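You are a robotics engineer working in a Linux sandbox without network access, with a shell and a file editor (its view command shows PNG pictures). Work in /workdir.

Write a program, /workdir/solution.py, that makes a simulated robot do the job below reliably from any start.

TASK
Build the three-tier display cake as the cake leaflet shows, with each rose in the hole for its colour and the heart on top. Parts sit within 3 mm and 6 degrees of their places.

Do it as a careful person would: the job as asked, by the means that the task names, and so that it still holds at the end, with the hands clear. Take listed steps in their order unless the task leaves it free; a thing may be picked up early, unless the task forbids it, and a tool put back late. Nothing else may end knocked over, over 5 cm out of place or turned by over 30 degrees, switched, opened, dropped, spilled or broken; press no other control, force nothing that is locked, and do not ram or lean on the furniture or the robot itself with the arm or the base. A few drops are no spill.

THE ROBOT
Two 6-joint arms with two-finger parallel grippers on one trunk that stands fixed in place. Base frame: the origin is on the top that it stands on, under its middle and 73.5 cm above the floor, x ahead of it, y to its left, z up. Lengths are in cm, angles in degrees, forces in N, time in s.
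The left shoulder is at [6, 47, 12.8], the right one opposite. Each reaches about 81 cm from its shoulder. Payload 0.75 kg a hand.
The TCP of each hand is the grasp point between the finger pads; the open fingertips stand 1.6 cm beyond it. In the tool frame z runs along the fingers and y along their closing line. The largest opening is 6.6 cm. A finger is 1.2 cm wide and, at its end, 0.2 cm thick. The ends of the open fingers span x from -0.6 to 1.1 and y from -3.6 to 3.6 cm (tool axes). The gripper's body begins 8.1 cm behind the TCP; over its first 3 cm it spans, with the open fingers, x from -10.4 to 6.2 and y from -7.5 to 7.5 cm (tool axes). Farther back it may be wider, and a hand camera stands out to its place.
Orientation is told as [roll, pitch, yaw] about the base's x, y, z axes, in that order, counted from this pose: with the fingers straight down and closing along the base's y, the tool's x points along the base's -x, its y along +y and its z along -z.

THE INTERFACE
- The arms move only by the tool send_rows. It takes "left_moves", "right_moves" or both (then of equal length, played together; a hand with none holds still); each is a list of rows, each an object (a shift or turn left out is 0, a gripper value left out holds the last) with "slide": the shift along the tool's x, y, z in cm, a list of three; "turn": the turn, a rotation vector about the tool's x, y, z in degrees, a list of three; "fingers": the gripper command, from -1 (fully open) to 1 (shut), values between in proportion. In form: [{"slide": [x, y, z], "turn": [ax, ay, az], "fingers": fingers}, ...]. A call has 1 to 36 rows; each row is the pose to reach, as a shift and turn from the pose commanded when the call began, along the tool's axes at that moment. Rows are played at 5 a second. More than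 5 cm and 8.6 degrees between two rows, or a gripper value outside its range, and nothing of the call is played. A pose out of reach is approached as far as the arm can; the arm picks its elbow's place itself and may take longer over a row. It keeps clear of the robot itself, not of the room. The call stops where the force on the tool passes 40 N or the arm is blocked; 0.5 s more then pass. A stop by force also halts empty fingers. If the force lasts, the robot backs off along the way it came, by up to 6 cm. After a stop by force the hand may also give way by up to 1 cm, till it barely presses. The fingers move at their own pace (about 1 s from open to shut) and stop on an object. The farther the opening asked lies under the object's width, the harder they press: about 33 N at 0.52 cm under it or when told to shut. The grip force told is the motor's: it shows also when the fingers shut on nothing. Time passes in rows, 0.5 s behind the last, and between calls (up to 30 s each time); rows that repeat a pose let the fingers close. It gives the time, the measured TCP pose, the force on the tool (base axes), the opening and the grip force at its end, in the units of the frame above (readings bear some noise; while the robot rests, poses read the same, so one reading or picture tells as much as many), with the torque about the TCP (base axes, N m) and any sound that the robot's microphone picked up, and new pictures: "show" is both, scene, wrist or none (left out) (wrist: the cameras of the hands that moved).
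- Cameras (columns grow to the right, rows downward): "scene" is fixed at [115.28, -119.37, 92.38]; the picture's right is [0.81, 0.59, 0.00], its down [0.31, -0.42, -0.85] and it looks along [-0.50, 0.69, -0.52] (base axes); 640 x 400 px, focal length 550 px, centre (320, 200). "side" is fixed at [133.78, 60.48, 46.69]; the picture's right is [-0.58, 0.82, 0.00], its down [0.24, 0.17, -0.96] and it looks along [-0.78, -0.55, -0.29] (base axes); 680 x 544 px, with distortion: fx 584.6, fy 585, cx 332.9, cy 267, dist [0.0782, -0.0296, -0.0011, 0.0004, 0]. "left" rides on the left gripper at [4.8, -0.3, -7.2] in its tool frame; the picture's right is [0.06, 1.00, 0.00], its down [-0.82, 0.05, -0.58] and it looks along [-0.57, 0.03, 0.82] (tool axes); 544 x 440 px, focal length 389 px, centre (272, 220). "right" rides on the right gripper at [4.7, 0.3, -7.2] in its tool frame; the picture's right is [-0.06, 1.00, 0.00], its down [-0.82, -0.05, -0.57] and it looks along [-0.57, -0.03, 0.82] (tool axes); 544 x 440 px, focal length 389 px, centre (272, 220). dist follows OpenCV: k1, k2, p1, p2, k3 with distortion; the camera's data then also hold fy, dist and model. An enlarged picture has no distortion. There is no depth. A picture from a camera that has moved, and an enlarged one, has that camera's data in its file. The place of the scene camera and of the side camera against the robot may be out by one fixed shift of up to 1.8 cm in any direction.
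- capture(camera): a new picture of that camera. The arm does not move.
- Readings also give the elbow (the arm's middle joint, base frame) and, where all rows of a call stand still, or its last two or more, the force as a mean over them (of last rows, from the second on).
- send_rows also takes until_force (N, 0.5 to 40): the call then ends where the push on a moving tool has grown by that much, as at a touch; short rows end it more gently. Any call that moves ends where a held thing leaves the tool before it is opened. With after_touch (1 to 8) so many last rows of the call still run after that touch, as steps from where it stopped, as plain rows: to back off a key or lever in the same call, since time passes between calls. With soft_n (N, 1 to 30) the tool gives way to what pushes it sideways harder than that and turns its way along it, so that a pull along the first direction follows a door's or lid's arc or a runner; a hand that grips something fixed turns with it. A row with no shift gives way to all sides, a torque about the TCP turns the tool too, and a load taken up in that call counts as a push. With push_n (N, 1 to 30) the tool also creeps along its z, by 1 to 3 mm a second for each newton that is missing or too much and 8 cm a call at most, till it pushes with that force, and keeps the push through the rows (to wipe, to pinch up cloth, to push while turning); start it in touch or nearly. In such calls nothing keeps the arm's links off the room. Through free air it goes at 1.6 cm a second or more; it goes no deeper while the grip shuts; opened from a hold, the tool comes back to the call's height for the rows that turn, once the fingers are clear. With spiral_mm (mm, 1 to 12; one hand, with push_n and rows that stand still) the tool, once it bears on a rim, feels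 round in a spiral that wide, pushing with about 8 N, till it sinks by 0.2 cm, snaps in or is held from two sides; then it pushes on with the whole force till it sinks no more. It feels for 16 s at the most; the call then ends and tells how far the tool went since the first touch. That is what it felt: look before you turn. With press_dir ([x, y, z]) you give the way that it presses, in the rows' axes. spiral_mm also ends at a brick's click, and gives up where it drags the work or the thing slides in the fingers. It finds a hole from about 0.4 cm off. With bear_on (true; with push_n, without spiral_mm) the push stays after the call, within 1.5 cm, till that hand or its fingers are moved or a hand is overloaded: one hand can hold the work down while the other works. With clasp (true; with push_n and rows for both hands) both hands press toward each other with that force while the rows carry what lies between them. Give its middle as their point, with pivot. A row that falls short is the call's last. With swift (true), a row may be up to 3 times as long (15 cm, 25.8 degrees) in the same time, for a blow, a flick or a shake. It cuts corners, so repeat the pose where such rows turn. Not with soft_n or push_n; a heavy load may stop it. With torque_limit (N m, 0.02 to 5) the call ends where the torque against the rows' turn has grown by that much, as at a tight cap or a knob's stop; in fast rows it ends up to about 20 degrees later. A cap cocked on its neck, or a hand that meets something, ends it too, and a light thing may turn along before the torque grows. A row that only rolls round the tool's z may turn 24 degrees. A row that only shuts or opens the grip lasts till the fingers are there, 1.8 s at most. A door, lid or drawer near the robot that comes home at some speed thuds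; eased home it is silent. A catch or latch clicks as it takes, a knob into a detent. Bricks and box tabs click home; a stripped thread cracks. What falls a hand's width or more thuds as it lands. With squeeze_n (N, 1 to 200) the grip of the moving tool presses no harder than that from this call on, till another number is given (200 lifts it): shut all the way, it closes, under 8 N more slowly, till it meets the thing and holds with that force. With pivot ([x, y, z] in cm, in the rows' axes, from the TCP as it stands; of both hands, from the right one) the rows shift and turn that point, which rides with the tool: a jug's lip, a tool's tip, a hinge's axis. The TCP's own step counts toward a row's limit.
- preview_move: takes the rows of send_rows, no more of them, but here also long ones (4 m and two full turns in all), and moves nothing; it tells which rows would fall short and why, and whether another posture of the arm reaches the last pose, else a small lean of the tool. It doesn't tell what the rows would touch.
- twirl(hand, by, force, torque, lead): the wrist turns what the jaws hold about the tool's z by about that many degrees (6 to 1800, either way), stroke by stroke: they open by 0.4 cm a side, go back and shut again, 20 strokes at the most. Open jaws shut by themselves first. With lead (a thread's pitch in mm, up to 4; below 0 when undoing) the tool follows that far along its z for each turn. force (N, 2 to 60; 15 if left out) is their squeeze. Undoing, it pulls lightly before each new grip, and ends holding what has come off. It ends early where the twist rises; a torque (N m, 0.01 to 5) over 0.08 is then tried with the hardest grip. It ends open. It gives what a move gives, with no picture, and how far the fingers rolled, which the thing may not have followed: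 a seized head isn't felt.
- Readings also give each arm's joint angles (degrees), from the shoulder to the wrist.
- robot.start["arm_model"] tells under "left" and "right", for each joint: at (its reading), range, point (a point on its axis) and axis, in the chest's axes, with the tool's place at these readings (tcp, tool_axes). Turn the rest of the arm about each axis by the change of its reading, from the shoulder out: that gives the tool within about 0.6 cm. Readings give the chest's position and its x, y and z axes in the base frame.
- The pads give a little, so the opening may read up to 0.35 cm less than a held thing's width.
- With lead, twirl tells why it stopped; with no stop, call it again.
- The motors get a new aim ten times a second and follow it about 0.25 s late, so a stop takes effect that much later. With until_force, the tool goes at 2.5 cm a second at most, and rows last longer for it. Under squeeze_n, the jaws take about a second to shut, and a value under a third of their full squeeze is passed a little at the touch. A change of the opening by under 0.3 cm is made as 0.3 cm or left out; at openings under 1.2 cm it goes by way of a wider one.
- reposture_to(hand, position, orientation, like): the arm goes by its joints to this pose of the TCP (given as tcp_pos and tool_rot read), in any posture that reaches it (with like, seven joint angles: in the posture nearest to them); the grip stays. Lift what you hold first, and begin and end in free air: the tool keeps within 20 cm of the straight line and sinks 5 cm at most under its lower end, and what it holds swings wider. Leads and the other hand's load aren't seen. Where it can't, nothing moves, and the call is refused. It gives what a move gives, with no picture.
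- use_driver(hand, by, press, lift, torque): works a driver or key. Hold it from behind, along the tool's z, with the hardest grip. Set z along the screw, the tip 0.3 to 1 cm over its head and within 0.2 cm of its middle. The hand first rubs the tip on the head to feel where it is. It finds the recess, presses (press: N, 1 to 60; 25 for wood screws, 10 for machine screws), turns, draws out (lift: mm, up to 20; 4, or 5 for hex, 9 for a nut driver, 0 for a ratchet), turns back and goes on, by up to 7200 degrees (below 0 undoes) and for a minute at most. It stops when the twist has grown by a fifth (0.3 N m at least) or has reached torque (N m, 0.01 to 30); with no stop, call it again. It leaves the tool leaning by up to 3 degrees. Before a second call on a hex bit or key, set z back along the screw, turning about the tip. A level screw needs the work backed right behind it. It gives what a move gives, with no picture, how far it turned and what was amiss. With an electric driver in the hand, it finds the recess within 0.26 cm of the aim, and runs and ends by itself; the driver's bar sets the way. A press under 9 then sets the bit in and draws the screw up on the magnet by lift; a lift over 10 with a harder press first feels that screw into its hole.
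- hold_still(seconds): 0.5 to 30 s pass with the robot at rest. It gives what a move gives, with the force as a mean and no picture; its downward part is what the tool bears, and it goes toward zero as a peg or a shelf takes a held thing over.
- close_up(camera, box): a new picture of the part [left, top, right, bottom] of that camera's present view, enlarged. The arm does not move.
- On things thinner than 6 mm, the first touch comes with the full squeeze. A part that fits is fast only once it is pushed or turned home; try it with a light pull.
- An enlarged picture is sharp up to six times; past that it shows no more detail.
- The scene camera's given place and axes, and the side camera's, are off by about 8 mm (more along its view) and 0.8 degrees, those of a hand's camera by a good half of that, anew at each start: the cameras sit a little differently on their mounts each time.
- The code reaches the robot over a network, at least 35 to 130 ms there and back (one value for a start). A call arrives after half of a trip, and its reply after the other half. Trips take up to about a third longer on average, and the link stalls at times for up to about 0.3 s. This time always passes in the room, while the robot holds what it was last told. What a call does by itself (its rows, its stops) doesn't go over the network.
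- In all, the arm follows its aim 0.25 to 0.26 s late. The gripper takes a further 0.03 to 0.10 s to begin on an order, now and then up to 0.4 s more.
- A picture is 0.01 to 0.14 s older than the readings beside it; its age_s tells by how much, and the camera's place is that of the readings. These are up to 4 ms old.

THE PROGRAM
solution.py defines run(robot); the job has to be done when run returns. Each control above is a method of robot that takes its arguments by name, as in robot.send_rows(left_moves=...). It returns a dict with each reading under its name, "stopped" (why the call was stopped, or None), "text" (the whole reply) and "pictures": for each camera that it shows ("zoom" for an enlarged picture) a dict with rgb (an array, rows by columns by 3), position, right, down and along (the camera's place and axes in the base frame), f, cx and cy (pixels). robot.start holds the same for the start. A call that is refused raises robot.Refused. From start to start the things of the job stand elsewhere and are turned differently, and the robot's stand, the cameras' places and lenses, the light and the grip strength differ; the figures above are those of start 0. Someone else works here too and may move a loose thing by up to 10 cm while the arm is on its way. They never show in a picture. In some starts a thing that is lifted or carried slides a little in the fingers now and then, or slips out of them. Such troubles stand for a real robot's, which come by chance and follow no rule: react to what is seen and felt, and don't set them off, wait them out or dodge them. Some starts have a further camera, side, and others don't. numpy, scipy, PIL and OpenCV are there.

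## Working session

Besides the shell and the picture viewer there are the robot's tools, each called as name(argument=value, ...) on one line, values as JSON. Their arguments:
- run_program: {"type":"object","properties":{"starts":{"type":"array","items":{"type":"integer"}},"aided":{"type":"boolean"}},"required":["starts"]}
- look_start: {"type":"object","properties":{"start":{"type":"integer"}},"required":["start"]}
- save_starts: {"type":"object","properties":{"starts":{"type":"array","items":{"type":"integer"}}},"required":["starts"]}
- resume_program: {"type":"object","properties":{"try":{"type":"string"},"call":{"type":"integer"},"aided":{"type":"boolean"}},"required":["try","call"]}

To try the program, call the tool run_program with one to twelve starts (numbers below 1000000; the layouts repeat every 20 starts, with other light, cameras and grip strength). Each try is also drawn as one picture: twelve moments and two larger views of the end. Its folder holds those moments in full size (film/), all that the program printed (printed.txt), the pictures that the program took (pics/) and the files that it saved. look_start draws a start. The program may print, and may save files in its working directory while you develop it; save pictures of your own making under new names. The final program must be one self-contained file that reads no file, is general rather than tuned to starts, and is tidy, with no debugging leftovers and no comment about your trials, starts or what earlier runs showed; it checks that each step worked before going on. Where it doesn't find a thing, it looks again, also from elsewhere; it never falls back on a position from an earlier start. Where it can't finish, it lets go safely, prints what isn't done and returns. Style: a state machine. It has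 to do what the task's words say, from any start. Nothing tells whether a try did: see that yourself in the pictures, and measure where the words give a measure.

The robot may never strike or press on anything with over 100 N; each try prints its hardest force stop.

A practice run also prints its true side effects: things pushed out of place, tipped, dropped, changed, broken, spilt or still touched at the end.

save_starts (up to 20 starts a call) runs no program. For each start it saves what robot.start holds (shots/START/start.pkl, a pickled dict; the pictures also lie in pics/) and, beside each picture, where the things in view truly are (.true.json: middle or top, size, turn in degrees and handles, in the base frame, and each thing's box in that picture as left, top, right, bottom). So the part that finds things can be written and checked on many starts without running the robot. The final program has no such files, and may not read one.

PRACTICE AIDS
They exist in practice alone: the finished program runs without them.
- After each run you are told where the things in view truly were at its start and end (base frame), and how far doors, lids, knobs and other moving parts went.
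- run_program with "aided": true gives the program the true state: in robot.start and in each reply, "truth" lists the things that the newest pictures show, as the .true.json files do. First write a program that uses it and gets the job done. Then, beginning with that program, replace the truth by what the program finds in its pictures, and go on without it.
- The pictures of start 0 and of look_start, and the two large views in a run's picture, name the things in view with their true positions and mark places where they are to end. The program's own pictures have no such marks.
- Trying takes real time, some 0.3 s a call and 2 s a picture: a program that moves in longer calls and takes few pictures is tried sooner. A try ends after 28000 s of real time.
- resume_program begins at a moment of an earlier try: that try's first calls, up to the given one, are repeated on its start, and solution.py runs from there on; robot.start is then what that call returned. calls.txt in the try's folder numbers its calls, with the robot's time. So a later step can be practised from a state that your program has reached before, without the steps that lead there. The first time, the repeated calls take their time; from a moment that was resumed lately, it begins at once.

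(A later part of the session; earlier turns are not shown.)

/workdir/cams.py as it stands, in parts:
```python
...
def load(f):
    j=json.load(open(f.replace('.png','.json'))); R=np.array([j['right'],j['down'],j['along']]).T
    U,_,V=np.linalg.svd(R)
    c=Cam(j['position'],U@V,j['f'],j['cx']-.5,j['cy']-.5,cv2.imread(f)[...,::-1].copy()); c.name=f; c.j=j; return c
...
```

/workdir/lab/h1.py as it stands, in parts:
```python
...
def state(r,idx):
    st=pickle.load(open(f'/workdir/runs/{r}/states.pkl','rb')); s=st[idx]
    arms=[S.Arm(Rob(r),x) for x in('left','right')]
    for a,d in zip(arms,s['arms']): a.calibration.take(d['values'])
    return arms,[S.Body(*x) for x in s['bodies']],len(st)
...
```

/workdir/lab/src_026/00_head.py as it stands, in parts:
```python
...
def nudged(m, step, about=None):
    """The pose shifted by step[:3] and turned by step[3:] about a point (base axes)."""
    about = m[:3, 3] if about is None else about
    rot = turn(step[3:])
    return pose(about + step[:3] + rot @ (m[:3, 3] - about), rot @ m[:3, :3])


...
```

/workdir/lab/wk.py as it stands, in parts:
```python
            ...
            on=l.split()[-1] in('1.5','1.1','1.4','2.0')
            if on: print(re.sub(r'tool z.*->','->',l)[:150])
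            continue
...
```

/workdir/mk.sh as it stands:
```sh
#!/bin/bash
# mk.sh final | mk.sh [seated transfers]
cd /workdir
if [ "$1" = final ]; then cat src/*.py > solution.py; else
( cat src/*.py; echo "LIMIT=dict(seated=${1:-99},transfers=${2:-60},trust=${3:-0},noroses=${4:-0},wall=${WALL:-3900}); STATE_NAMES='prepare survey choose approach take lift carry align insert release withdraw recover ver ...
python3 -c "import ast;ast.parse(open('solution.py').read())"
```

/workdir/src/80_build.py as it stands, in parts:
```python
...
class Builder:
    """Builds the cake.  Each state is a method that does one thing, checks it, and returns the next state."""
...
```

```bash
cd /workdir && for r in 349 352; do grep -A22 "w 0.6" runs/031_start$r/trace.txt | sed -E 's/ cpu[0-9]+//; s/tool z.*->/->/; s/look (\[[0-9, ]*\]).*\| (to|in hand)/\1 \2/; s/  */ /g' | grep -v "^ look" | cut -c1-130 | head -20 | tr '\n' ';'; echo; done; grep -B4 -A6 "yellow rose has to be" runs/031_start355/trace.txt | sed -E 's/ cpu[0-9]+//; s/  */ /g' | cut -c1-110 | tail -24
```

```text
 [617, 618, 619] to target [-0.35 0.03 2.51] tilt 0.6 yaw 0.6;[619 t848] align; SHOVE; [631, 632, 633] to target [ 0.59 -0.15 0.69] tilt 1.1 yaw -0.3; SHOVE; [638, 639, 640] to target [-0.05 0.44 0.19] tilt 1.5 yaw 0.2; [643, 644, 645] to target [-0.01 0.13 1.08] tilt 0.7 yaw 0.1; [650, 651, 652] to target [0.03 0.01 0.92] tilt 0.7 yaw -0.8;[652 t877] insert; [654, 655, 656] to target [0.01 0.01 0.12] tilt 0.4 yaw -1.3;[656 t880] release;[657 t883] withdraw; [659, 660, 661] to place [0.04 0.05 0.02] tilt 0.3;The top tier sits in its place.;[662 t888] choose RESUME 662;The left arm takes a heart to the cake.;[662 t888] approach heart [61.53 34.45 1.89] axis [-0.7 -0.7 -0.12] -> [44.63 1.66 25.05] safety 1.20 w 4.5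;[667 t898] take;[674 t908] lift; [676, 677] in hand [ 0.03 -0. -0.13 -1.02 -0.95 0.32] w 4.38;
[44 t73] approach pink [ 52.96 -23.48 2.91] axis [-0.7 0.04 -0.71] -> [ 35.06 -12.43 2.29] safety 0.40 w 0.6;[48 t83] choose RESUME 48;The right arm takes a pink rose to a better spot.;[48 t83] approach pink [ 52.96 -23.43 2.91] axis [-0.72 0.03 -0.69] -> [ 35.06 -12.43 2.29] safety 0.40 w 0.6;[51 t88] take;[57 t96] lift; [59, 60] in hand [-0.02 -0.03 0.06 0.24 -0.93 0.04] w 0.55;[60 t98] choose;[60 t98] carry;[63 t110] watch; [64, 65] to target [0.06 0.09 2.04] tilt 0.4;[65 t110] align; [67, 68] to target [0.02 0.05 0.38] tilt 0.9;[68 t112] insert; [70, 71] to target [0.02 0.07 0.17] tilt 1.3;[71 t114] release;[72 t117] withdraw; [74, 75] to place [-0.04 0.73 -0.05] tilt 2.2;[76 t122] choose RESUME 76;The right arm takes a pillar to the cake.;
--
[631 t905] align
 look [637, 638] r fit 0.73 hand 0.03/0.1 | part a 0.84 d[0.03 0.03 0.02] 0 | to target [-0.03 -0. 2.25] tilt 
[638 t913] insert
 look [640, 641] r fit 0.75 hand 0.02/0.2 | part a 0.84 d[ 0.01 -0.02 -0.02] 0 | to target [-0.04 0.01 0.91] t
The yellow rose has to be found anew.
 look [643, 644] r fit 0.72 hand 0.02/0.1 | part a 0.76 d[-0.01 -0.02 -0.01] 0 | to target [ 0.03 -0.03 0. ] t
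[644 t920] release
[645 t924] withdraw
 look [647, 648] r fit 0.67 hand 0.02/0.1 | part a 0.75 d[-0. 0.01 0.01] 1 | to place [ 0.02 -0.01 0.01] tilt 
The pillar sits in its place.
[648 t926] choose
--
 look [668, 669] r fit 0.72 hand 0.03/0.1 | part a 0.72 d[-0.01 0. -0. ] 1 | in hand [ 0.04 -0.02 0.05 -0.77 -
[669 t956] choose
[669 t956] carry
[670 t961] watch
The yellow rose has to be found anew.
 look [671, 672] r fit 0.65 hand 0.03/0.1 | part a 0.68 d[ 0.02 0.05 -0.01] 1 | to target [-0.27 0.16 3.54] ti
[672 t961] align
 look [674, 675] r fit 0.73 hand 0.02/0.0 | part a 0.64 d[-0. 0. -0.02] 1 | to target [-0.01 -0. 0.87] tilt 0.
[675 t964] insert
 look [677, 678] r fit 0.67 hand 0.05/0.1 | part a 0.57 d[-0.09 -0.01 -0.06] 1 | to target [-0.06 0.05 -0.09] 
[678 t966] release
```

```bash
cd /workdir/lab && python3 see.py /workdir/runs/031_start355 643 644 671 672 cols=2 2>&1 | tail -3
```

```text
(no output)
```

View /workdir/v/a.png

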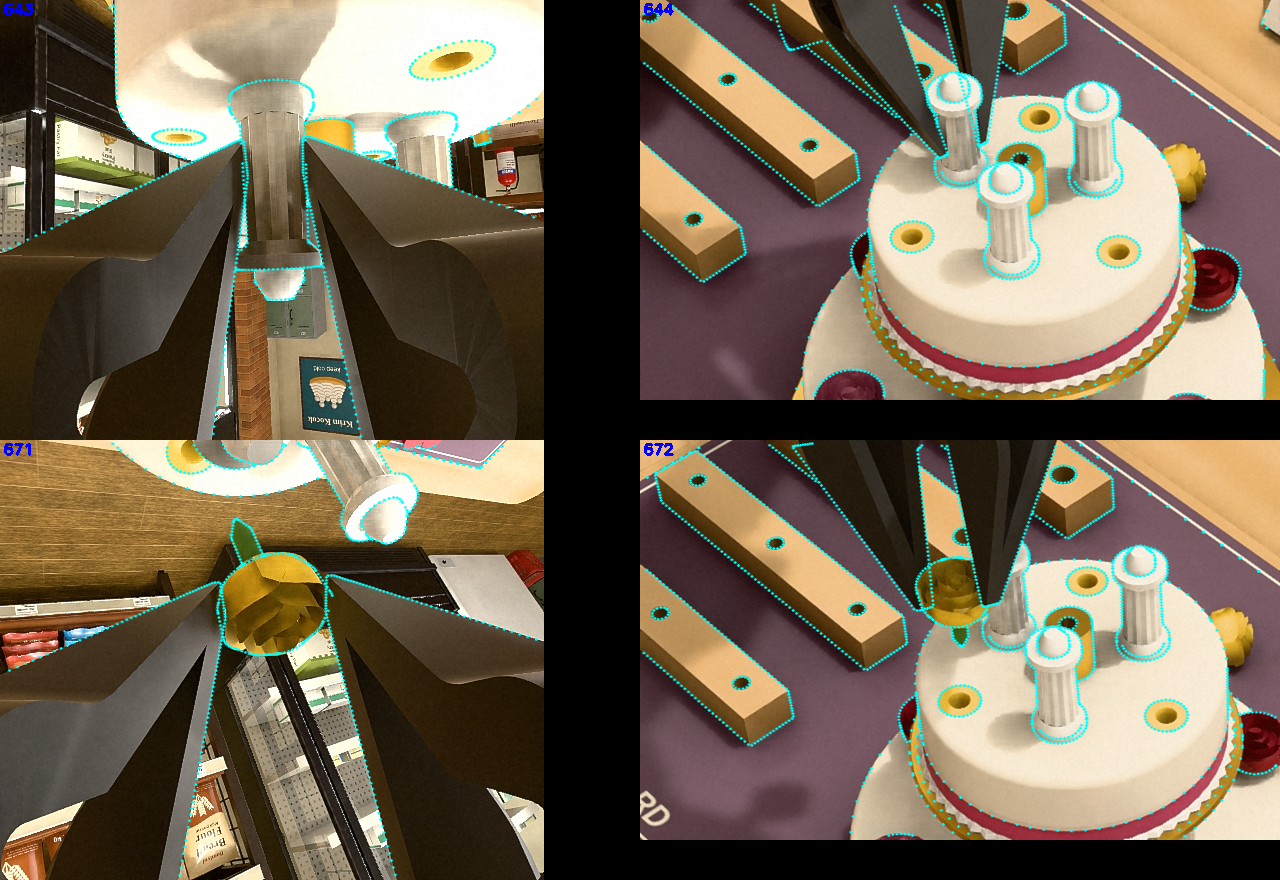

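```bash
cd /workdir && cat > exp/moved.py <<'E'

# test: the place seems to move once under the top tier
_law=Builder.look_at_work; TEST=dict(done=False)
def look_at_work(b,*a,**k):
    r=_law(b,*a,**k)
    if r and DEV['state']=='align' and b.part.kind=='top' and b.place.final and not TEST['done']:
        TEST['done']=True; m=b.place.bearer; m.at=nudged(m.at,np.r_[0,0,0,2,0,0])
    return r
Builder.look_at_work=look_at_work
E
WALL=4800 ./mk.sh 99 40 0 0 && cat exp/moved.py >> solution.py; cat > lab/odd.sh <<'E'
#!/bin/bash
# odd.sh prefix : unusual events of dev runs
for r in /workdir/runs/$1*; do echo "== ${r##*/}: $(grep -E "STOP|In state|anew|stopped at|not sit|doesn|SOUND|has moved|Traceback|Not found: [^n]|Not in place|built" $r/trace.txt | sed -E 's/; the commanded.*//; s/stopped in row [0-9]+ //; s/  */ /g; s/The //; s/has to be found anew/lost/' | grep -v "^In state.*left the tool" | cut -c1-80 | uniq -c | sed -E 's/^ *1 //; s/^ *//' | tr '\n' '|' | cut -c1-${2:-700})"; done
E
chmod +x lab/odd.sh
```

```text
(no output)
```

run_program(starts=[356,357,358,359,360,361,362,363], aided=true)

```text
start 356: the program ran to its end; ended at 1123 s after 833 calls; force stops 0; side effects: none; picture: runs/032_start356/film.png
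truly, at the start (base frame, cm): bottom tier middle [47.5, 2.5, 4.1], turned 90.0 degrees; pillar middle [45.3, -35.3, 4.5], turned -35.0 degrees; pillar middle [64.7, -20.0, 4.5], turned 126.0 degrees; pillar middle [44.0, -30.9, 4.5], turned 84.0 degrees; pillar middle [37.2, -36.4, 3.3], turned 119.0 degrees; pillar middle [61.2, -13.9, 4.5], turned -92.0 degrees; red rose middle [41.7, -13.6, 3.0], turned 126.0 degrees; red rose middle [37.9, -22.7, 3.0], turned 149.0 degrees; middle tier middle [43.5, 22.5, 4.9], turned 90.0 degrees; red rose middle [50.3, 40.3, 3.0], turned 90.0 degrees; pink rose middle [68.9, -32.5, 3.0], turned -79.0 degrees; pink rose middle [65.0, 7.3, 3.0], turned 60.0 degrees; pillar middle [37.9, -10.5, 4.5], turned -175.0 degrees; pink rose middle [68.1, 29.8, 3.0], turned -117.0 degrees; yellow rose middle [36.4, -30.8, 3.0], turned 24.0 degrees; yellow rose middle [45.0, -11.4, 3.0], turned 52.0 degrees
truly, at the end (base frame, cm): bottom tier middle [47.5, 2.5, 4.1], turned 90.0 degrees; pillar middle [44.7, 2.6, 17.6], turned 63.0 degrees; pillar middle [49.8, 6.5, 8.5], turned 160.0 degrees; pillar middle [49.8, -1.5, 8.5], turned 173.0 degrees; pillar middle [49.0, 0.0, 17.6], turned 129.0 degrees; pillar middle [42.9, 2.5, 8.5], turned -62.0 degrees; red rose middle [51.3, -4.1, 7.2], turned -42.0 degrees; red rose middle [39.9, 2.5, 7.2], turned -172.0 degrees; middle tier middle [47.6, 2.5, 14.7], turned -150.0 degrees; red rose middle [51.4, 9.1, 7.2], turned 84.0 degrees; pink rose middle [43.7, -4.1, 7.2], turned -23.0 degrees; pink rose middle [55.1, 2.5, 7.2], turned 77.0 degrees; pillar middle [49.0, 5.1, 17.6], turned 174.0 degrees; pink rose middle [43.7, 9.1, 7.2], turned 172.0 degrees; yellow rose middle [45.4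, -1.2, 16.3], turned 126.0 degrees; yellow rose middle [52.0, 2.6, 16.3], turned -34.0 degrees
seated 18 visits {'survey': 1, 'approach': 20, 'recover': 0} calls 833 cpu 189 MB 390

start 357: the program ran to its end; ended at 1106 s after 829 calls; force stops 0; side effects: none; picture: runs/032_start357/film.png
truly, at the start (base frame, cm): bottom tier middle [47.5, 2.5, 4.1], turned 90.0 degrees; pillar middle [51.1, -23.8, 4.5], turned -19.0 degrees; pillar middle [50.5, -41.7, 1.0], turned -179.0 degrees; pillar middle [65.6, -3.4, 4.5], turned 146.0 degrees; pillar middle [36.6, -29.0, 4.5], turned 20.0 degrees; pillar middle [36.5, -23.9, 4.5], turned -10.0 degrees; red rose middle [58.3, -34.4, 3.0], turned 77.0 degrees; red rose middle [65.6, -35.4, 3.0], turned 4.0 degrees; middle tier middle [43.5, 22.5, 4.9], turned 90.0 degrees; red rose middle [67.8, 32.8, 3.0], turned -34.0 degrees; pink rose middle [37.6, -14.5, 3.0], turned -28.0 degrees; pink rose middle [50.7, -15.0, 2.3], turned -84.0 degrees; pillar middle [56.0, -24.5, 4.5], turned 48.0 degrees; pink rose middle [45.5, 39.3, 3.0], turned -172.0 degrees; yellow rose middle [69.5, 3.4, 1.8], turned -104.0 degrees; yellow rose middle [47.2, -13.4, 3.0], turned -43.0 degrees
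truly, at the end (base frame, cm): bottom tier middle [47.5, 2.5, 4.1], turned 90.0 degrees; pillar middle [42.9, 2.5, 8.5], turned 10.0 degrees; pillar middle [49.1, -0.1, 17.6], turned -87.0 degrees; pillar middle [44.7, 2.5, 17.6], turned 175.0 degrees; pillar middle [49.1, 5.0, 17.6], turned 170.0 degrees; pillar middle [49.9, 6.5, 8.5], turned -92.0 degrees; red rose middle [51.3, -4.1, 7.2], turned 122.0 degrees; red rose middle [39.9, 2.5, 7.2], turned -23.0 degrees; middle tier middle [47.6, 2.5, 14.7], turned -150.0 degrees; red rose middle [51.3, 9.1, 7.2], turned -83.0 degrees; pink rose middle [43.7, -4.1, 7.2], turned -19.0 degrees; pink rose middle [55.1, 2.5, 7.2], turned -158.0 degrees; pillar middle [49.9, -1.5, 8.5], turned 60.0 degrees; pink rose middle [43.7, 9.1, 7.2], turned -158.0 degrees; yellow rose middle [45.4, -1.3, 16.3], turned -69.0 degrees; yellow rose middle [52.0, 2.5, 16.3], turned -5.0 degrees
seated 18 visits {'survey': 1, 'approach': 20, 'recover': 0} calls 829 cpu 197 MB 387

start 358: the program ran to its end; ended at 1275 s after 898 calls; force stops 0; side effects: none; picture: runs/032_start358/film.png
truly, at the start (base frame, cm): bottom tier middle [42.5, -2.5, 4.1], turned 90.0 degrees; pillar middle [61.5, -33.6, 4.5], turned -149.0 degrees; pillar middle [62.8, -28.6, 4.5], turned 168.0 degrees; pillar middle [60.1, -1.9, 4.5], turned -93.0 degrees; pillar middle [31.6, -19.5, 4.5], turned 96.0 degrees; pillar middle [59.7, -23.5, 4.5], turned 119.0 degrees; red rose middle [52.0, -25.6, 2.9], turned 170.0 degrees; red rose middle [59.6, -15.9, 3.0], turned 101.0 degrees; middle tier middle [39.8, 18.0, 4.9], turned -162.0 degrees; red rose middle [64.5, 22.8, 1.8], turned 0.0 degrees; pink rose middle [42.8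, -18.9, 3.0], turned -18.0 degrees; pink rose middle [47.7, -19.6, 3.0], turned -1.0 degrees; pillar middle [34.6, -40.1, 4.5], turned 90.0 degrees; pink rose middle [60.7, 28.6, 3.0], turned -75.0 degrees; yellow rose middle [63.9, -6.7, 3.0], turned 92.0 degrees; yellow rose middle [52.3, -18.6, 3.0], turned -64.0 degrees
truly, at the end (base frame, cm): bottom tier middle [42.5, -2.5, 4.1], turned 90.0 degrees; pillar middle [44.9, -6.4, 8.5], turned -97.0 degrees; pillar middle [39.7, -2.4, 17.6], turned -140.0 degrees; pillar middle [44.0, 0.1, 17.6], turned -109.0 degrees; pillar middle [38.0, -2.4, 8.5], turned -176.0 degrees; pillar middle [44.9, 1.5, 8.5], turned 163.0 degrees; red rose middle [46.4, -9.1, 7.2], turned -155.0 degrees; red rose middle [34.9, -2.5, 7.2], turned 129.0 degrees; middle tier middle [42.6, -2.4, 14.7], turned 90.0 degrees; red rose middle [46.4, 4.1, 7.2], turned -75.0 degrees; pink rose middle [50.2, -2.4, 7.2], turned 22.0 degrees; pink rose middle [38.8, -9.1, 7.2], turned 34.0 degrees; pillar middle [44.0, -5.0, 17.6], turned -132.0 degrees; pink rose middle [38.8, 4.1, 7.2], turned -124.0 degrees; yellow rose middle [46.9, -2.4, 16.3], turned 124.0 degrees; yellow rose middle [40.4, -6.3, 16.3], turned -175.0 degrees
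seated 18 visits {'survey': 2, 'approach': 20, 'recover': 0} calls 898 cpu 204 MB 409

start 359: the program ran to its end; ended at 1161 s after 825 calls; force stops 0; side effects: none; picture: runs/032_start359/film.png
truly, at the start (base frame, cm): bottom tier middle [42.5, -2.5, 4.1], turned 90.0 degrees; pillar middle [35.9, -19.3, 4.5], turned -149.0 degrees; pillar middle [50.3, -28.4, 4.5], turned -64.0 degrees; pillar middle [58.5, -17.5, 4.5], turned -57.0 degrees; pillar middle [49.2, -19.9, 4.5], turned -102.0 degrees; pillar middle [43.6, -16.8, 4.5], turned -52.0 degrees; red rose middle [47.1, -43.0, 1.8], turned 0.0 degrees; red rose middle [32.7, -37.7, 3.0], turned 42.0 degrees; middle tier middle [38.5, 17.5, 4.9], turned 90.0 degrees; red rose middle [60.2, 11.1, 3.0], turned 108.0 degrees; pink rose middle [62.1, -13.4, 3.0], turned 97.0 degrees; pink rose middle [45.9, -24.4, 3.0], turned -173.0 degrees; pillar middle [59.8, -23.8, 4.5], turned -49.0 degrees; pink rose middle [53.3, 15.6, 3.0], turned -118.0 degrees; yellow rose middle [59.7, -37.8, 3.0], turned -44.0 degrees; yellow rose middle [53.7, -39.6, 3.0], turned 1.0 degrees
truly, at the end (base frame, cm): bottom tier middle [42.5, -2.5, 4.1], turned 90.0 degrees; pillar middle [44.9, 1.5, 8.5], turned -152.0 degrees; pillar middle [44.1, 0.0, 17.6], turned 9.0 degrees; pillar middle [39.7, -2.6, 17.6], turned -24.0 degrees; pillar middle [44.1, -5.0, 17.6], turned -70.0 degrees; pillar middle [44.9, -6.5, 8.5], turned -50.0 degrees; red rose middle [46.3, -9.1, 7.2], turned -140.0 degrees; red rose middle [34.9, -2.5, 7.2], turned 96.0 degrees; middle tier middle [42.6, -2.5, 14.7], turned 90.0 degrees; red rose middle [46.4, 4.0, 7.2], turned 86.0 degrees; pink rose middle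 [50.1, -2.5, 7.2], turned -131.0 degrees; pink rose middle [38.7, -9.1, 7.2], turned -146.0 degrees; pillar middle [38.0, -2.5, 8.5], turned -45.0 degrees; pink rose middle [38.7, 4.1, 7.2], turned -139.0 degrees; yellow rose middle [40.5, -6.3, 16.3], turned 23.0 degrees; yellow rose middle [47.0, -2.5, 16.3], turned 153.0 degrees
seated 18 visits {'survey': 1, 'approach': 25, 'recover': 3} calls 825 cpu 235 MB 388

start 360: the program ran to its end; ended at 1098 s after 817 calls; force stops 0; side effects: none; picture: runs/032_start360/film.png
truly, at the start (base frame, cm): bottom tier middle [47.0, -0.9, 4.1], turned 69.0 degrees; pillar middle [46.7, -30.8, 3.6], turned -113.0 degrees; pillar middle [57.9, -20.6, 3.0], turned -26.0 degrees; pillar middle [45.2, -41.9, 1.0], turned 5.0 degrees; pillar middle [46.4, -26.6, 3.3], turned -16.0 degrees; pillar middle [52.2, -23.6, 4.5], turned 88.0 degrees; red rose middle [62.5, -24.6, 3.0], turned -82.0 degrees; red rose middle [50.7, -36.1, 1.8], turned -91.0 degrees; middle tier middle [38.5, 22.5, 4.9], turned 90.0 degrees; red rose middle [56.1, 24.4, 3.0], turned -63.0 degrees; pink rose middle [51.8, -32.1, 2.3], turned -61.0 degrees; pink rose middle [30.2, -25.4, 1.8], turned 66.0 degrees; pillar middle [62.8, -16.6, 2.2], turned -129.0 degrees; pink rose middle [64.9, 11.4, 1.8], turned -11.0 degrees; yellow rose middle [46.3, -18.6, 3.0], turned -103.0 degrees; yellow rose middle [57.4, -27.9, 3.0], turned -76.0 degrees
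truly, at the end (base frame, cm): bottom tier middle [47.0, -0.9, 4.1], turned 69.0 degrees; pillar middle [47.5, -3.8, 17.6], turned -146.0 degrees; pillar middle [42.8, 0.8, 8.5], turned -103.0 degrees; pillar middle [50.6, 2.0, 8.5], turned 75.0 degrees; pillar middle [49.4, 0.9, 17.6], turned 32.0 degrees; pillar middle [47.8, -5.4, 8.5], turned 165.0 degrees; red rose middle [39.9, 1.9, 7.2], turned -13.0 degrees; red rose middle [48.2, -8.4, 7.2], turned -59.0 degrees; middle tier middle [47.1, -0.9, 14.7], turned -172.0 degrees; red rose middle [53.0, 3.9, 7.2], turned -64.0 degrees; pink rose middle [54.1, -3.6, 7.2], turned 73.0 degrees; pink rose middle [41.1, -5.7, 7.2], turned 59.0 degrees; pillar middle [44.4, 0.1, 17.6], turned -132.0 degrees; pink rose middle [45.9, 6.7, 7.2], turned -30.0 degrees; yellow rose middle [43.6, -3.6, 16.3], turned -83.0 degrees; yellow rose middle [46.5, 3.5, 16.3], turned 7.0 degrees
seated 18 visits {'survey': 1, 'approach': 21, 'recover': 0} calls 817 cpu 191 MB 401

start 361: the program ran to its end; ended at 1186 s after 887 calls; force stops 0; side effects: dc rose5 on the floor; picture: runs/032_start361/film.png
truly, at the start (base frame, cm): bottom tier middle [42.5, -2.5, 4.1], turned 90.0 degrees; pillar middle [52.9, -17.3, 4.5], turned 60.0 degrees; pillar middle [62.7, -16.3, 4.5], turned 25.0 degrees; pillar middle [28.5, -26.5, 1.4], turned 91.0 degrees; pillar middle [30.3, -31.1, 3.3], turned -85.0 degrees; pillar middle [41.2, -20.2, 4.5], turned 64.0 degrees; red rose middle [62.3, -50.4, 1.1], turned -16.0 degrees; red rose middle [55.9, -10.5, 3.0], turned -107.0 degrees; middle tier middle [38.5, 17.5, 4.9], turned 90.0 degrees; red rose middle [49.3, 11.6, 3.0], turned -99.0 degrees; pink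 rose middle [63.8, -21.3, 3.0], turned 47.0 degrees; pink rose middle [63.6, -7.0, 3.0], turned 115.0 degrees; pillar middle [60.5, -36.3, 4.5], turned 42.0 degrees; pink rose middle [57.4, 28.8, 3.0], turned -10.0 degrees; yellow rose middle [56.6, 5.1, 3.0], turned 12.0 degrees; yellow rose middle [64.5, -11.5, 1.8], turned -172.0 degrees
truly, at the end (base frame, cm): bottom tier middle [42.5, -2.5, 4.1], turned 90.0 degrees; pillar middle [44.9, -6.5, 8.5], turned 81.0 degrees; pillar middle [38.0, -2.5, 8.5], turned 45.0 degrees; pillar middle [39.7, -2.5, 17.6], turned 4.0 degrees; pillar middle [44.1, -5.0, 17.6], turned -89.0 degrees; pillar middle [44.9, 1.5, 8.5], turned 71.0 degrees; red rose middle [46.4, -9.1, 7.2], turned -36.0 degrees; red rose middle [34.9, -2.5, 7.2], turned -125.0 degrees; middle tier middle [42.6, -2.5, 14.7], turned -30.0 degrees; red rose middle [46.3, 4.1, 7.2], turned -97.0 degrees; pink rose middle [50.1, -2.4, 7.2], turned -171.0 degrees; pink rose middle [38.7, -9.1, 7.2], turned 145.0 degrees; pillar middle [44.1, 0.0, 17.6], turned 70.0 degrees; pink rose middle [105.0, 49.1, -72.5], turned -57.0 degrees; yellow rose middle [40.4, 1.3, 16.3], turned -6.0 degrees; yellow rose middle [40.5, -6.3, 16.3], turned -145.0 degrees
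seated 17 visits {'survey': 6, 'approach': 18, 'recover': 0} calls 887 cpu 207 MB 464

start 362: the program ran to its end; ended at 1247 s after 925 calls; force stops 0; side effects: none; picture: runs/032_start362/film.png
truly, at the start (base frame, cm): bottom tier middle [53.5, 2.1, 4.1], turned 96.0 degrees; pillar middle [50.9, -27.3, 4.5], turned -156.0 degrees; pillar middle [36.9, -21.6, 4.5], turned 95.0 degrees; pillar middle [60.0, -33.4, 4.5], turned 9.0 degrees; pillar middle [36.5, -27.4, 4.5], turned -94.0 degrees; pillar middle [66.8, -19.0, 4.5], turned 37.0 degrees; red rose middle [69.2, -25.1, 1.7], turned 165.0 degrees; red rose middle [51.2, -22.0, 3.0], turned 118.0 degrees; middle tier middle [43.5, 22.5, 4.9], turned 90.0 degrees; red rose middle [69.5, 27.7, 1.8], turned -133.0 degrees; pink rose middle [68.0, -1.0, 3.0], turned 73.0 degrees; pink rose middle [43.8, -22.9, 2.6], turned -142.0 degrees; pillar middle [39.1, -36.1, 3.3], turned -5.0 degrees; pink rose middle [53.3, 21.0, 3.0], turned 63.0 degrees; yellow rose middle [56.9, -29.8, 2.3], turned 89.0 degrees; yellow rose middle [51.8, -13.3, 3.0], turned -114.0 degrees
truly, at the end (base frame, cm): bottom tier middle [53.5, 2.1, 4.1], turned 96.0 degrees; pillar middle [55.5, 6.3, 8.5], turned -153.0 degrees; pillar middle [50.8, 1.8, 17.6], turned 100.0 degrees; pillar middle [49.0, 1.7, 8.5], turned 103.0 degrees; pillar middle [55.3, -0.3, 17.6], turned -46.0 degrees; pillar middle [56.3, -1.6, 8.5], turned 66.0 degrees; red rose middle [46.0, 1.4, 7.2], turned 156.0 degrees; red rose middle [58.0, -4.0, 7.2], turned -152.0 degrees; middle tier middle [53.6, 2.1, 14.7], turned -24.0 degrees; red rose middle [56.6, 9.0, 7.2], turned 130.0 degrees; pink rose middle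 [50.4, -4.8, 7.2], turned 89.0 degrees; pink rose middle [49.1, 8.3, 7.2], turned -59.0 degrees; pillar middle [54.9, 4.8, 17.6], turned 3.0 degrees; pink rose middle [61.1, 2.8, 7.2], turned 158.0 degrees; yellow rose middle [51.9, -1.9, 16.3], turned -157.0 degrees; yellow rose middle [51.1, 5.8, 16.3], turned -62.0 degrees
seated 18 visits {'survey': 2, 'approach': 22, 'recover': 0} calls 925 cpu 196 MB 374

start 363: the program ran to its end; ended at 1162 s after 824 calls; force stops 0; side effects: none; picture: runs/032_start363/film.png
truly, at the start (base frame, cm): bottom tier middle [57.4, 0.5, 4.1], turned 90.0 degrees; pillar middle [66.8, -17.3, 4.5], turned -137.0 degrees; pillar middle [62.5, -13.8, 4.5], turned -35.0 degrees; pillar middle [39.3, 5.6, 4.5], turned -114.0 degrees; pillar middle [36.6, -31.1, 4.5], turned 62.0 degrees; pillar middle [38.9, -1.8, 4.5], turned -20.0 degrees; red rose middle [47.3, -36.1, 1.8], turned 152.0 degrees; red rose middle [54.9, -15.7, 3.0], turned 86.0 degrees; middle tier middle [43.5, 22.5, 4.9], turned 90.0 degrees; red rose middle [43.7, 8.9, 3.0], turned 134.0 degrees; pink rose middle [64.7, -29.1, 3.0], turned -63.0 degrees; pink rose middle [57.0, -40.2, 1.0], turned 82.0 degrees; pillar middle [31.8, -35.4, 1.0], turned -89.0 degrees; pink rose middle [62.6, 41.5, 1.8], turned -13.0 degrees; yellow rose middle [69.5, -24.9, 1.8], turned 73.0 degrees; yellow rose middle [39.6, -36.1, 1.8], turned 95.0 degrees
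truly, at the end (base frame, cm): bottom tier middle [57.4, 0.5, 4.1], turned 90.0 degrees; pillar middle [54.6, 0.5, 17.6], turned -114.0 degrees; pillar middle [52.8, 0.5, 8.5], turned -15.0 degrees; pillar middle [59.7, 4.5, 8.5], turned -59.0 degrees; pillar middle [58.9, -2.0, 17.6], turned -160.0 degrees; pillar middle [59.7, -3.5, 8.5], turned -44.0 degrees; red rose middle [61.2, -6.1, 7.2], turned 148.0 degrees; red rose middle [49.8, 0.5, 7.2], turned 61.0 degrees; middle tier middle [57.4, 0.6, 14.7], turned 90.0 degrees; red rose middle [61.2, 7.1, 7.2], turned 96.0 degrees; pink rose middle [53.6, -6.0, 7.2], turned -25.0 degrees; pink rose middle [53.7, 7.1, 7.2], turned -26.0 degrees; pillar middle [58.9, 3.0, 17.6], turned 121.0 degrees; pink rose middle [65.0, 0.5, 7.2], turned 36.0 degrees; yellow rose middle [55.3, -3.2, 16.3], turned 89.0 degrees; yellow rose middle [61.8, 0.6, 16.3], turned 92.0 degrees
seated 18 visits {'survey': 2, 'approach': 24, 'recover': 1} calls 824 cpu 242 MB 361
```

```bash
cd /workdir && lab/odd.sh 032 420; grep -n "pink rose has to be" runs/032_start361/trace.txt | head -2; awk '/approach pink/{n=NR} /pink rose has to be/{print n,NR; exit}' runs/032_start361/trace.txt | { read a b; sed -n "${a},$((b+6))p" runs/032_start361/trace.txt | sed -E 's/ cpu[0-9]+//; s/  */ /g' | cut -c1-190 | tail -40; }
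```

```text
== 032_start356: place under the top tier has moved.|cake is built.|
== 032_start357: pink rose doesn't go in.|yellow rose doesn't go in.|place under the top tier has moved.|cake is built.|
== 032_start358: yellow rose lost.|place under the top tier has moved.|cake is built.|
== 032_start359: 3 In state approach: the right arm finds no free way|place under the top tier has moved.|cake is built.|
== 032_start360: place under the top tier has moved.|cake is built.|
== 032_start361: 3 pillar doesn't go in.|pink rose lost.|Not found: pink rose|pink rose doesn't go in.|4 Not found: pink rose|place under the top tier has moved.|Not in place: 1 x pink rose|
== 032_start362: middle tier lost.|place under the top tier has moved.|cake is built.|
== 032_start363: place under the top tier has moved.|STOP 726 (left hand): the held thing left the tool|heart lost.|cake is built.|
176:The pink rose has to be found anew.
[307 t414] approach pink [60.09 28.01 2.96] axis [0.07 0.12 0.99] tool z [ 0.38 0.55 -0.74] y [-0.83 0.56 -0.01] -> [41.49 3.38 5.32] safety 1.90 w 2.6
The pink rose has to be found anew.
 look [311, 312] l fit 0.70 hand 0.05/0.1
[312 t425] choose
[312 t425] survey
 look [313]
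 look [315] l fit 0.81 hand 0.02/0.0
 look [317] l fit 0.78 hand 0.04/0.1
```

```bash
cd /workdir/lab && sed -n 165,176p ../runs/032_start361/trace.txt | sed -E 's/ cpu[0-9]+//; s/  */ /g' | cut -c1-150; python3 see.py /workdir/runs/032_start361 311 312 313 315 cols=2; python3 - <<'E'
import pickle
L=pickle.load(open('/workdir/runs/032_start361/log.pkl','rb')); last=None
for d in L:
    if d.get('truth'):
        p=[tuple(round(x,1) for x in t['centre']) for t in d['truth'] if t.get('name',t.get('what'))=='pink rose' and t['centre'][1]>12]
        if p and p!=last: print(d['n'],d['time_s'],p); last=p
for d in L[306:313]: print(d['n'],d['call'],d.get('time_s'),d.get('left_tcp_pos'),[k for k in d if 'sound' in k or 'hear' in k])
E
```

```text
 look [295, 296] r fit 0.51 hand 0.04/0.0 | part a 0.68 d[-0.01 -0.03 0.03] 1 | to target [ 0.03 -0.05 2.15] tilt 1.2
[296 t402] insert
 look [298, 299] r fit 0.62 hand 0.04/0.2 | part a 0.59 d[-0.03 0. -0.03] 2 | to target [-0.04 0.08 0.99] tilt 1.2
 look [301, 302] r fit 0.62 hand 0.07/0.2 | part a 0.65 d[-0.07 0.03 -0.02] 1 | to target [-0.06 0.04 0.04] tilt 1.7
[302 t406] release
[303 t410] withdraw
 look [305, 306] r fit 0.50 hand 0.03/0.1 | part a 0.74 d[ 0.05 -0.02 -0.01] 0 | to place [-0.02 0. -0.01] tilt 1.3
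The red rose sits in its place.
[307 t414] choose RESUME 307
The left arm takes a pink rose to the cake.
[307 t414] approach pink [60.09 28.01 2.96] axis [0.07 0.12 0.99] tool z [ 0.38 0.55 -0.74] y [-0.83 0.56 -0.01] -> [41.49 3.38 5.32] safety 1.90 w 2.
The pink rose has to be found anew.
0 0.0 [(57.4, 28.8, 3.0)]
310 425.9 [(65.0, 26.5, 2.8)]Traceback (most recent call last):
  File "<stdin>", line 6, in <module>
KeyError: 'time_s'
```

View /workdir/v/a.png

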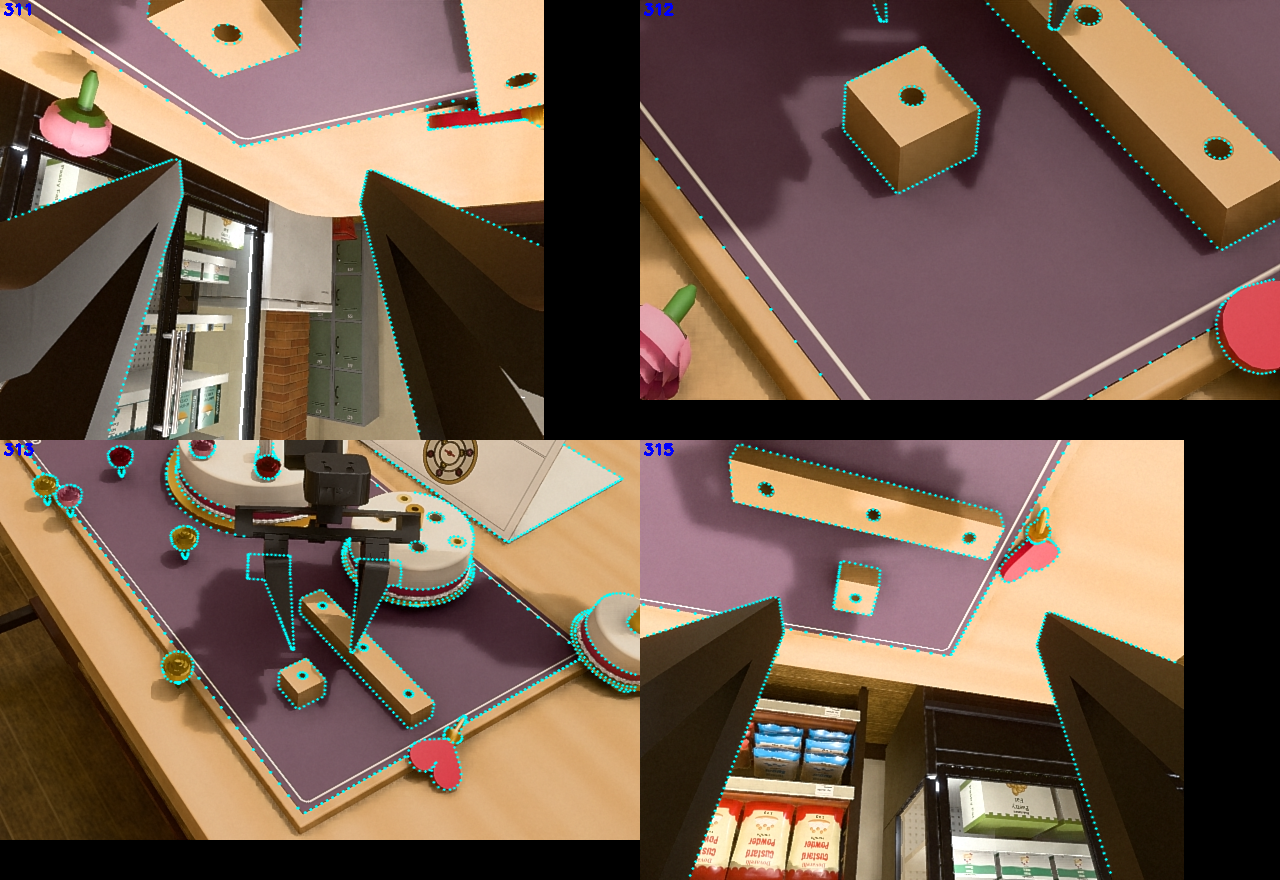

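```bash
cd /workdir && grep -B2 -A3 "no free way" runs/032_start359/trace.txt | grep -v "takes a\|choose" | sed -E 's/ cpu[0-9]+//; s/  */ /g' | cut -c1-175; grep -A6 "no free way" runs/032_start359/trace.txt | tail -2 | cut -c1-175; echo; awk '/approach pillar/{n=NR} /pillar doesn/{if(!a)a=n; b=NR} END{print a,b}' runs/032_start361/trace.txt | { read a b; sed -n "${a},$((b+12))p" runs/032_start361/trace.txt | sed -E 's/ cpu[0-9]+//; s/look (\[[0-9, ]*\]).*\| (to|in hand)/\1 \2/; s/  */ /g' | cut -c1-150 | tr '\n' ';' | cut -c1-2600; }; cat src/62_router.py
```

```text
[79 t142] approach heart [60.97 5.06 1.9 ] axis [-0.84 -0.54 -0.08] tool z [ 0.59 -0.1 -0.8 ] y [0.21 0.98 0.04] -> [50.21 31.6 1.24] safety 0.66 w 3.8
In state approach: the right arm finds no free way
[79 t142] recover
 look [81, 82] l fit 0.74 hand 0.03/0.1 | part a 0.81 d[0.02 0.03 0.05] 2
[83 t154] approach heart [61. 5.08 1.88] axis [-0.83 -0.54 -0.1 ] tool z [ 0.6 -0.07 -0.79] y [0.21 0.98 0.07] -> [50.21 31.6 1.24] safety 0.55 w 3.8
In state approach: the right arm finds no free way
[83 t154] recover
 look [85, 86] l fit 0.75 hand 0.01/0.0 | part a 0.82 d[-0. 0.01 0.02] 0
[87 t165] approach heart [61. 5.09 1.88] axis [-0.83 -0.54 -0.11] tool z [ 0.61 -0.07 -0.79] y [0.2 0.98 0.07] -> [50.21 31.6 1.24] safety 0.52 w 3.8
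In state approach: the right arm finds no free way
[87 t165] recover
 look [89, 90] l fit 0.75 hand 0.01/0.0 | part a 0.82 d[0. 0.01 0. ] 0
[91 t177 cpu79] approach heart [61.    5.09  1.88] axis [-0.83 -0.54 -0.11] tool z [ 0.61 -0.06 -0.79] y [0.2  0.98 0.07] -> [50.21 31.6   1.24] safety 0.49 w 3.8
   look [95, 96] l fit 0.77 hand 0.10/0.1 | part a 0.83 d[-0.01 -0.04 -0.02] 0

[46 t80] approach pillar [ 43.97 -20.94 4.51] axis [-0. 0. 1.] tool z [ 0.38 0.66 -0.65] y [-0.87 0.49 -0. ] -> [47.57 0.74 5.21] safety 2.00 w 1.8; look [48, 49] r fit 0.66 hand 0.09/0.4 | part a 0.92 d[ 0.02 0.02 -0.04] 2;[49 t91] take; look [51, 52] r fit 0.72 hand 0.03/0.2 | part a 0.90 d[-0. 0. -0.] 2;[56 t102] lift; [58, 59] in hand [-0.03 -0.02 -0.06 -0.79 -0.7 0.8 ] w 1.40;[59 t104] choose;[59 t104] carry;[60 t109] watch; [61, 62] to target [-0.06 -0.05 3.5 ] tilt 0.5;[62 t109] align; [67, 68] to target [0.02 0.08 2.1 ] tilt 1.2;[68 t114] insert; MISSED 69 [ 0.29 0.31 0.7 0.58 -0.63 -0.02] q [ 45.52 29.19 84.45 45.31 24.67 -57.96] err [ 0.03 0.03 -1.07 -0.43 0.09 0.45] extra [ 0.06 0.06 -0.29 ; [71, 72] to target [0.3 0.26 1.8 ] tilt 3.3;The pillar doesn't go in.;[73 t121] carry;[74 t122] watch; [75, 76] to target [0.02 0.02 3.53] tilt 0.2;[76 t122] align; [82, 83] to target [-0. 0.08 2.17] tilt 0.5;[83 t128] insert; [85, 86] to target [-0.03 -0.03 1.02] tilt 1.4; [89, 90] to target [ 0.01 -0.04 0. ] tilt 0.2;[90 t134] release;[91 t137] withdraw; [93, 94] to place [-0.01 0.01 0. ] tilt 0.3;The pillar sits in its place.;[95 t141] choose RESUME 95;The right arm takes a pillar to the cake.;[95 t141] approach pillar [ 55.67 -18.06 4.48] axis [0. 0. 1.] tool z [ 0.45 0.62 -0.65] y [-0.81 0.59 -0. ] -> [47.59 -7.19 5.21] safety 2.00 w 1.8; look [97, 98] r fit 0.77 hand 0.04/0.1 | part a 0.92 d[-0.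 0.01 0. ] 0;[98 t145] take; look [100, 101] r fit 0.79 hand 0.01/0.1 | part a 0.90 d[-0. 0. 0.] 0;[103 t154] lift; [105, 106] in hand [ 0.08 -0.01 -0.06 -0.23 0.02 0.16] w 1.40;[106 t157] choose;[106 t157] carry;[107 t161] watch; [108, 109] to target [-0.06 -0.09 3.59] tilt 0.1;[109 t161] align; [114, 115] to target [-0.06 -0.04 2.17] tilt 0.7;[115 t166] insert; [117, 118] to target [0. 0.03 0.97] tilt 2.8; [122, 123] to target [ 0.02 -0.04 0.5 ] tilt 4.8;The pillar doesn't go in.;[124 t177] carry;[125 t178] watch; [126, 127] to target [0.07 0.08 3.55] tilt 0.4;[127 t178] align; [134, 135] to target [0.06 0.04 2.18] tilt 1.4;[135 t186] insert; [137, 138] to target [ 0.01 -0.02 1.18] tilt 4.2; [140, 141] to target [ 0.02 -0.02 0.16] tilt 3.0;[141 t191] release;[142 t195] withdraw; [144, 145] to place [ 0.01 -0.01 0.01] tilt 0.2;The pillar sits in its place.;[146 t199] choose RESUME 146;The right arm takes a pillar to the cake.;[146 t199] approach pillar [ 65.47 -17.05 4.48] axis [-0. -0. 1.] tool z [ 0.53 0.56 -0.64] y [-0.73 0.69 -0. ] -> [40.7 -3.22 5.2 ] safety 2.00 w 1.8; look [148, 149] r fit 0.78 hand 0.01/0.1 | part a 0.90 d[0.01 0.01 0. ] 0;[149 t202] 

# ---------------------------------------------------------------------------------------------- free ways

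LIFTS = ((3, 0), (6, 0), (6, 3), (10, 2), (15, 5), (21, 8), (28, 12))  # shifts up and toward the shoulder
JOINT_SWEEP = np.array([1, 1, 0.8, 0.4, 0.4, 0.25])  # about how far the hand moves for a degree of each joint


class Router:
    """Finds joint angles that lead an arm to a goal with a margin to the bodies.  Near the ends the margin is less."""

    def __init__(self, arm, goal, bodies, margin):
        self.arm, self.bodies, self.margin, ends = arm, bodies, margin, np.array([arm.q, goal])
        self.ends, self.end_places, self.end_gaps = ends, arm.tool_at(ends)[:, :3, 3], arm.gaps(ends, bodies, margin)

    def is_free(self, start, end):
        arm, q = self.arm, np.linspace(start, end, int(np.abs((end - start) * JOINT_SWEEP).max() / 1.5) + 3)
        tools = arm.tool_at(q)
        if arm.is_laden() and angle_between((tools @ arm.held.offset)[:, :3, 2], UP).max() > 25:
            return False
        needed = (self.end_gaps - 0.15 + 0.3 * length(tools[:, None, :3, 3] - self.end_places)).min(1)
        return (arm.gaps(q, self.bodies, self.margin) >= np.minimum(needed, self.margin - 0.01)).all()

    def lifted(self, q):
        """Free ways from one of the ends, among them those that lift the tool."""
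        tool, inward = self.arm.tool_at(q), -heading(q[0])
        options = self.arm.joints_for(np.array([raised(tool, rise * UP + back * inward) for rise, back in LIFTS]))
        return [[q]] + [[q, option] for option in options if spare_travel(option) > 0 and self.is_free(q, option)]

    def plain_way(self):
        """The straight way, or else the shortest that leads over what is between; None if there is none."""
        if self.is_free(*self.ends):
            return [self.ends[1]]
        pairs = list(itertools.product(*map(self.lifted, self.ends)))
        ways = [a + b[::-1] for a, b in pairs]
        ways += [a + [(a[-1] + b[-1]) / 2 - [0, up, 0, 0, 0, 0]] + b[::-1] for a, b in pairs for up in (10, 25)]
        ways.sort(key=lambda way: np.abs(np.diff(way, axis=0)).max(1).sum())
        return next((way[1:] for way in ways if all(map(self.is_free, way[::-1], way[-2::-1]))), None)

    def winding_way(self):
        """A way found by growing a tree of random free steps from each end till they meet, or None."""
        arm, trees = self.arm, [self.lifted(q) for q in self.ends]

        def nearest(tree, q):
            return min(tree, key=lambda way: length((way[-1] - q) * JOINT_SWEEP))

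        for step in range(400):
            aim = self.ends[0] + RANDOM.random() * (self.ends[1] - self.ends[0])
            aim = np.clip(aim + RANDOM.normal([0, -12, 0, 0, 0, 0], [15, 15, 20, 25, 25, 25]), JOINT_LOW, JOINT_HIGH)
            way = nearest(trees[step % 2], aim)
            q = way[-1] + (aim - way[-1]) * min(1, RANDOM.uniform(4, 20) / length((aim - way[-1]) * JOINT_SWEEP))
            if arm.is_laden():
                tool = arm.tool_at(q)
                q = arm.nearest_joints(pose(tool[:3, 3], turn_onto((tool @ arm.held.offset)[:3, 2], UP) @ tool[:3, :3]))
            if spare_travel(q) > 0 and self.is_free(way[-1], q):
                trees[step % 2].append(way + [q])
                there, back = (nearest(tree, q) for tree in trees)
                if self.is_free(there[-1], back[-1]):
                    return self.shortened(there + back[::-1])
        return None

    def shortened(self, way):
        kept = [0]
        while kept[-1] < len(way) - 1:
            onward = range(len(way) - 1, kept[-1] + 1, -1)
            kept.append(next((i for i in onward if self.is_free(way[kept[-1]], way[i])), kept[-1] + 1))
        return [way[i] for i in kept[1:]]
```

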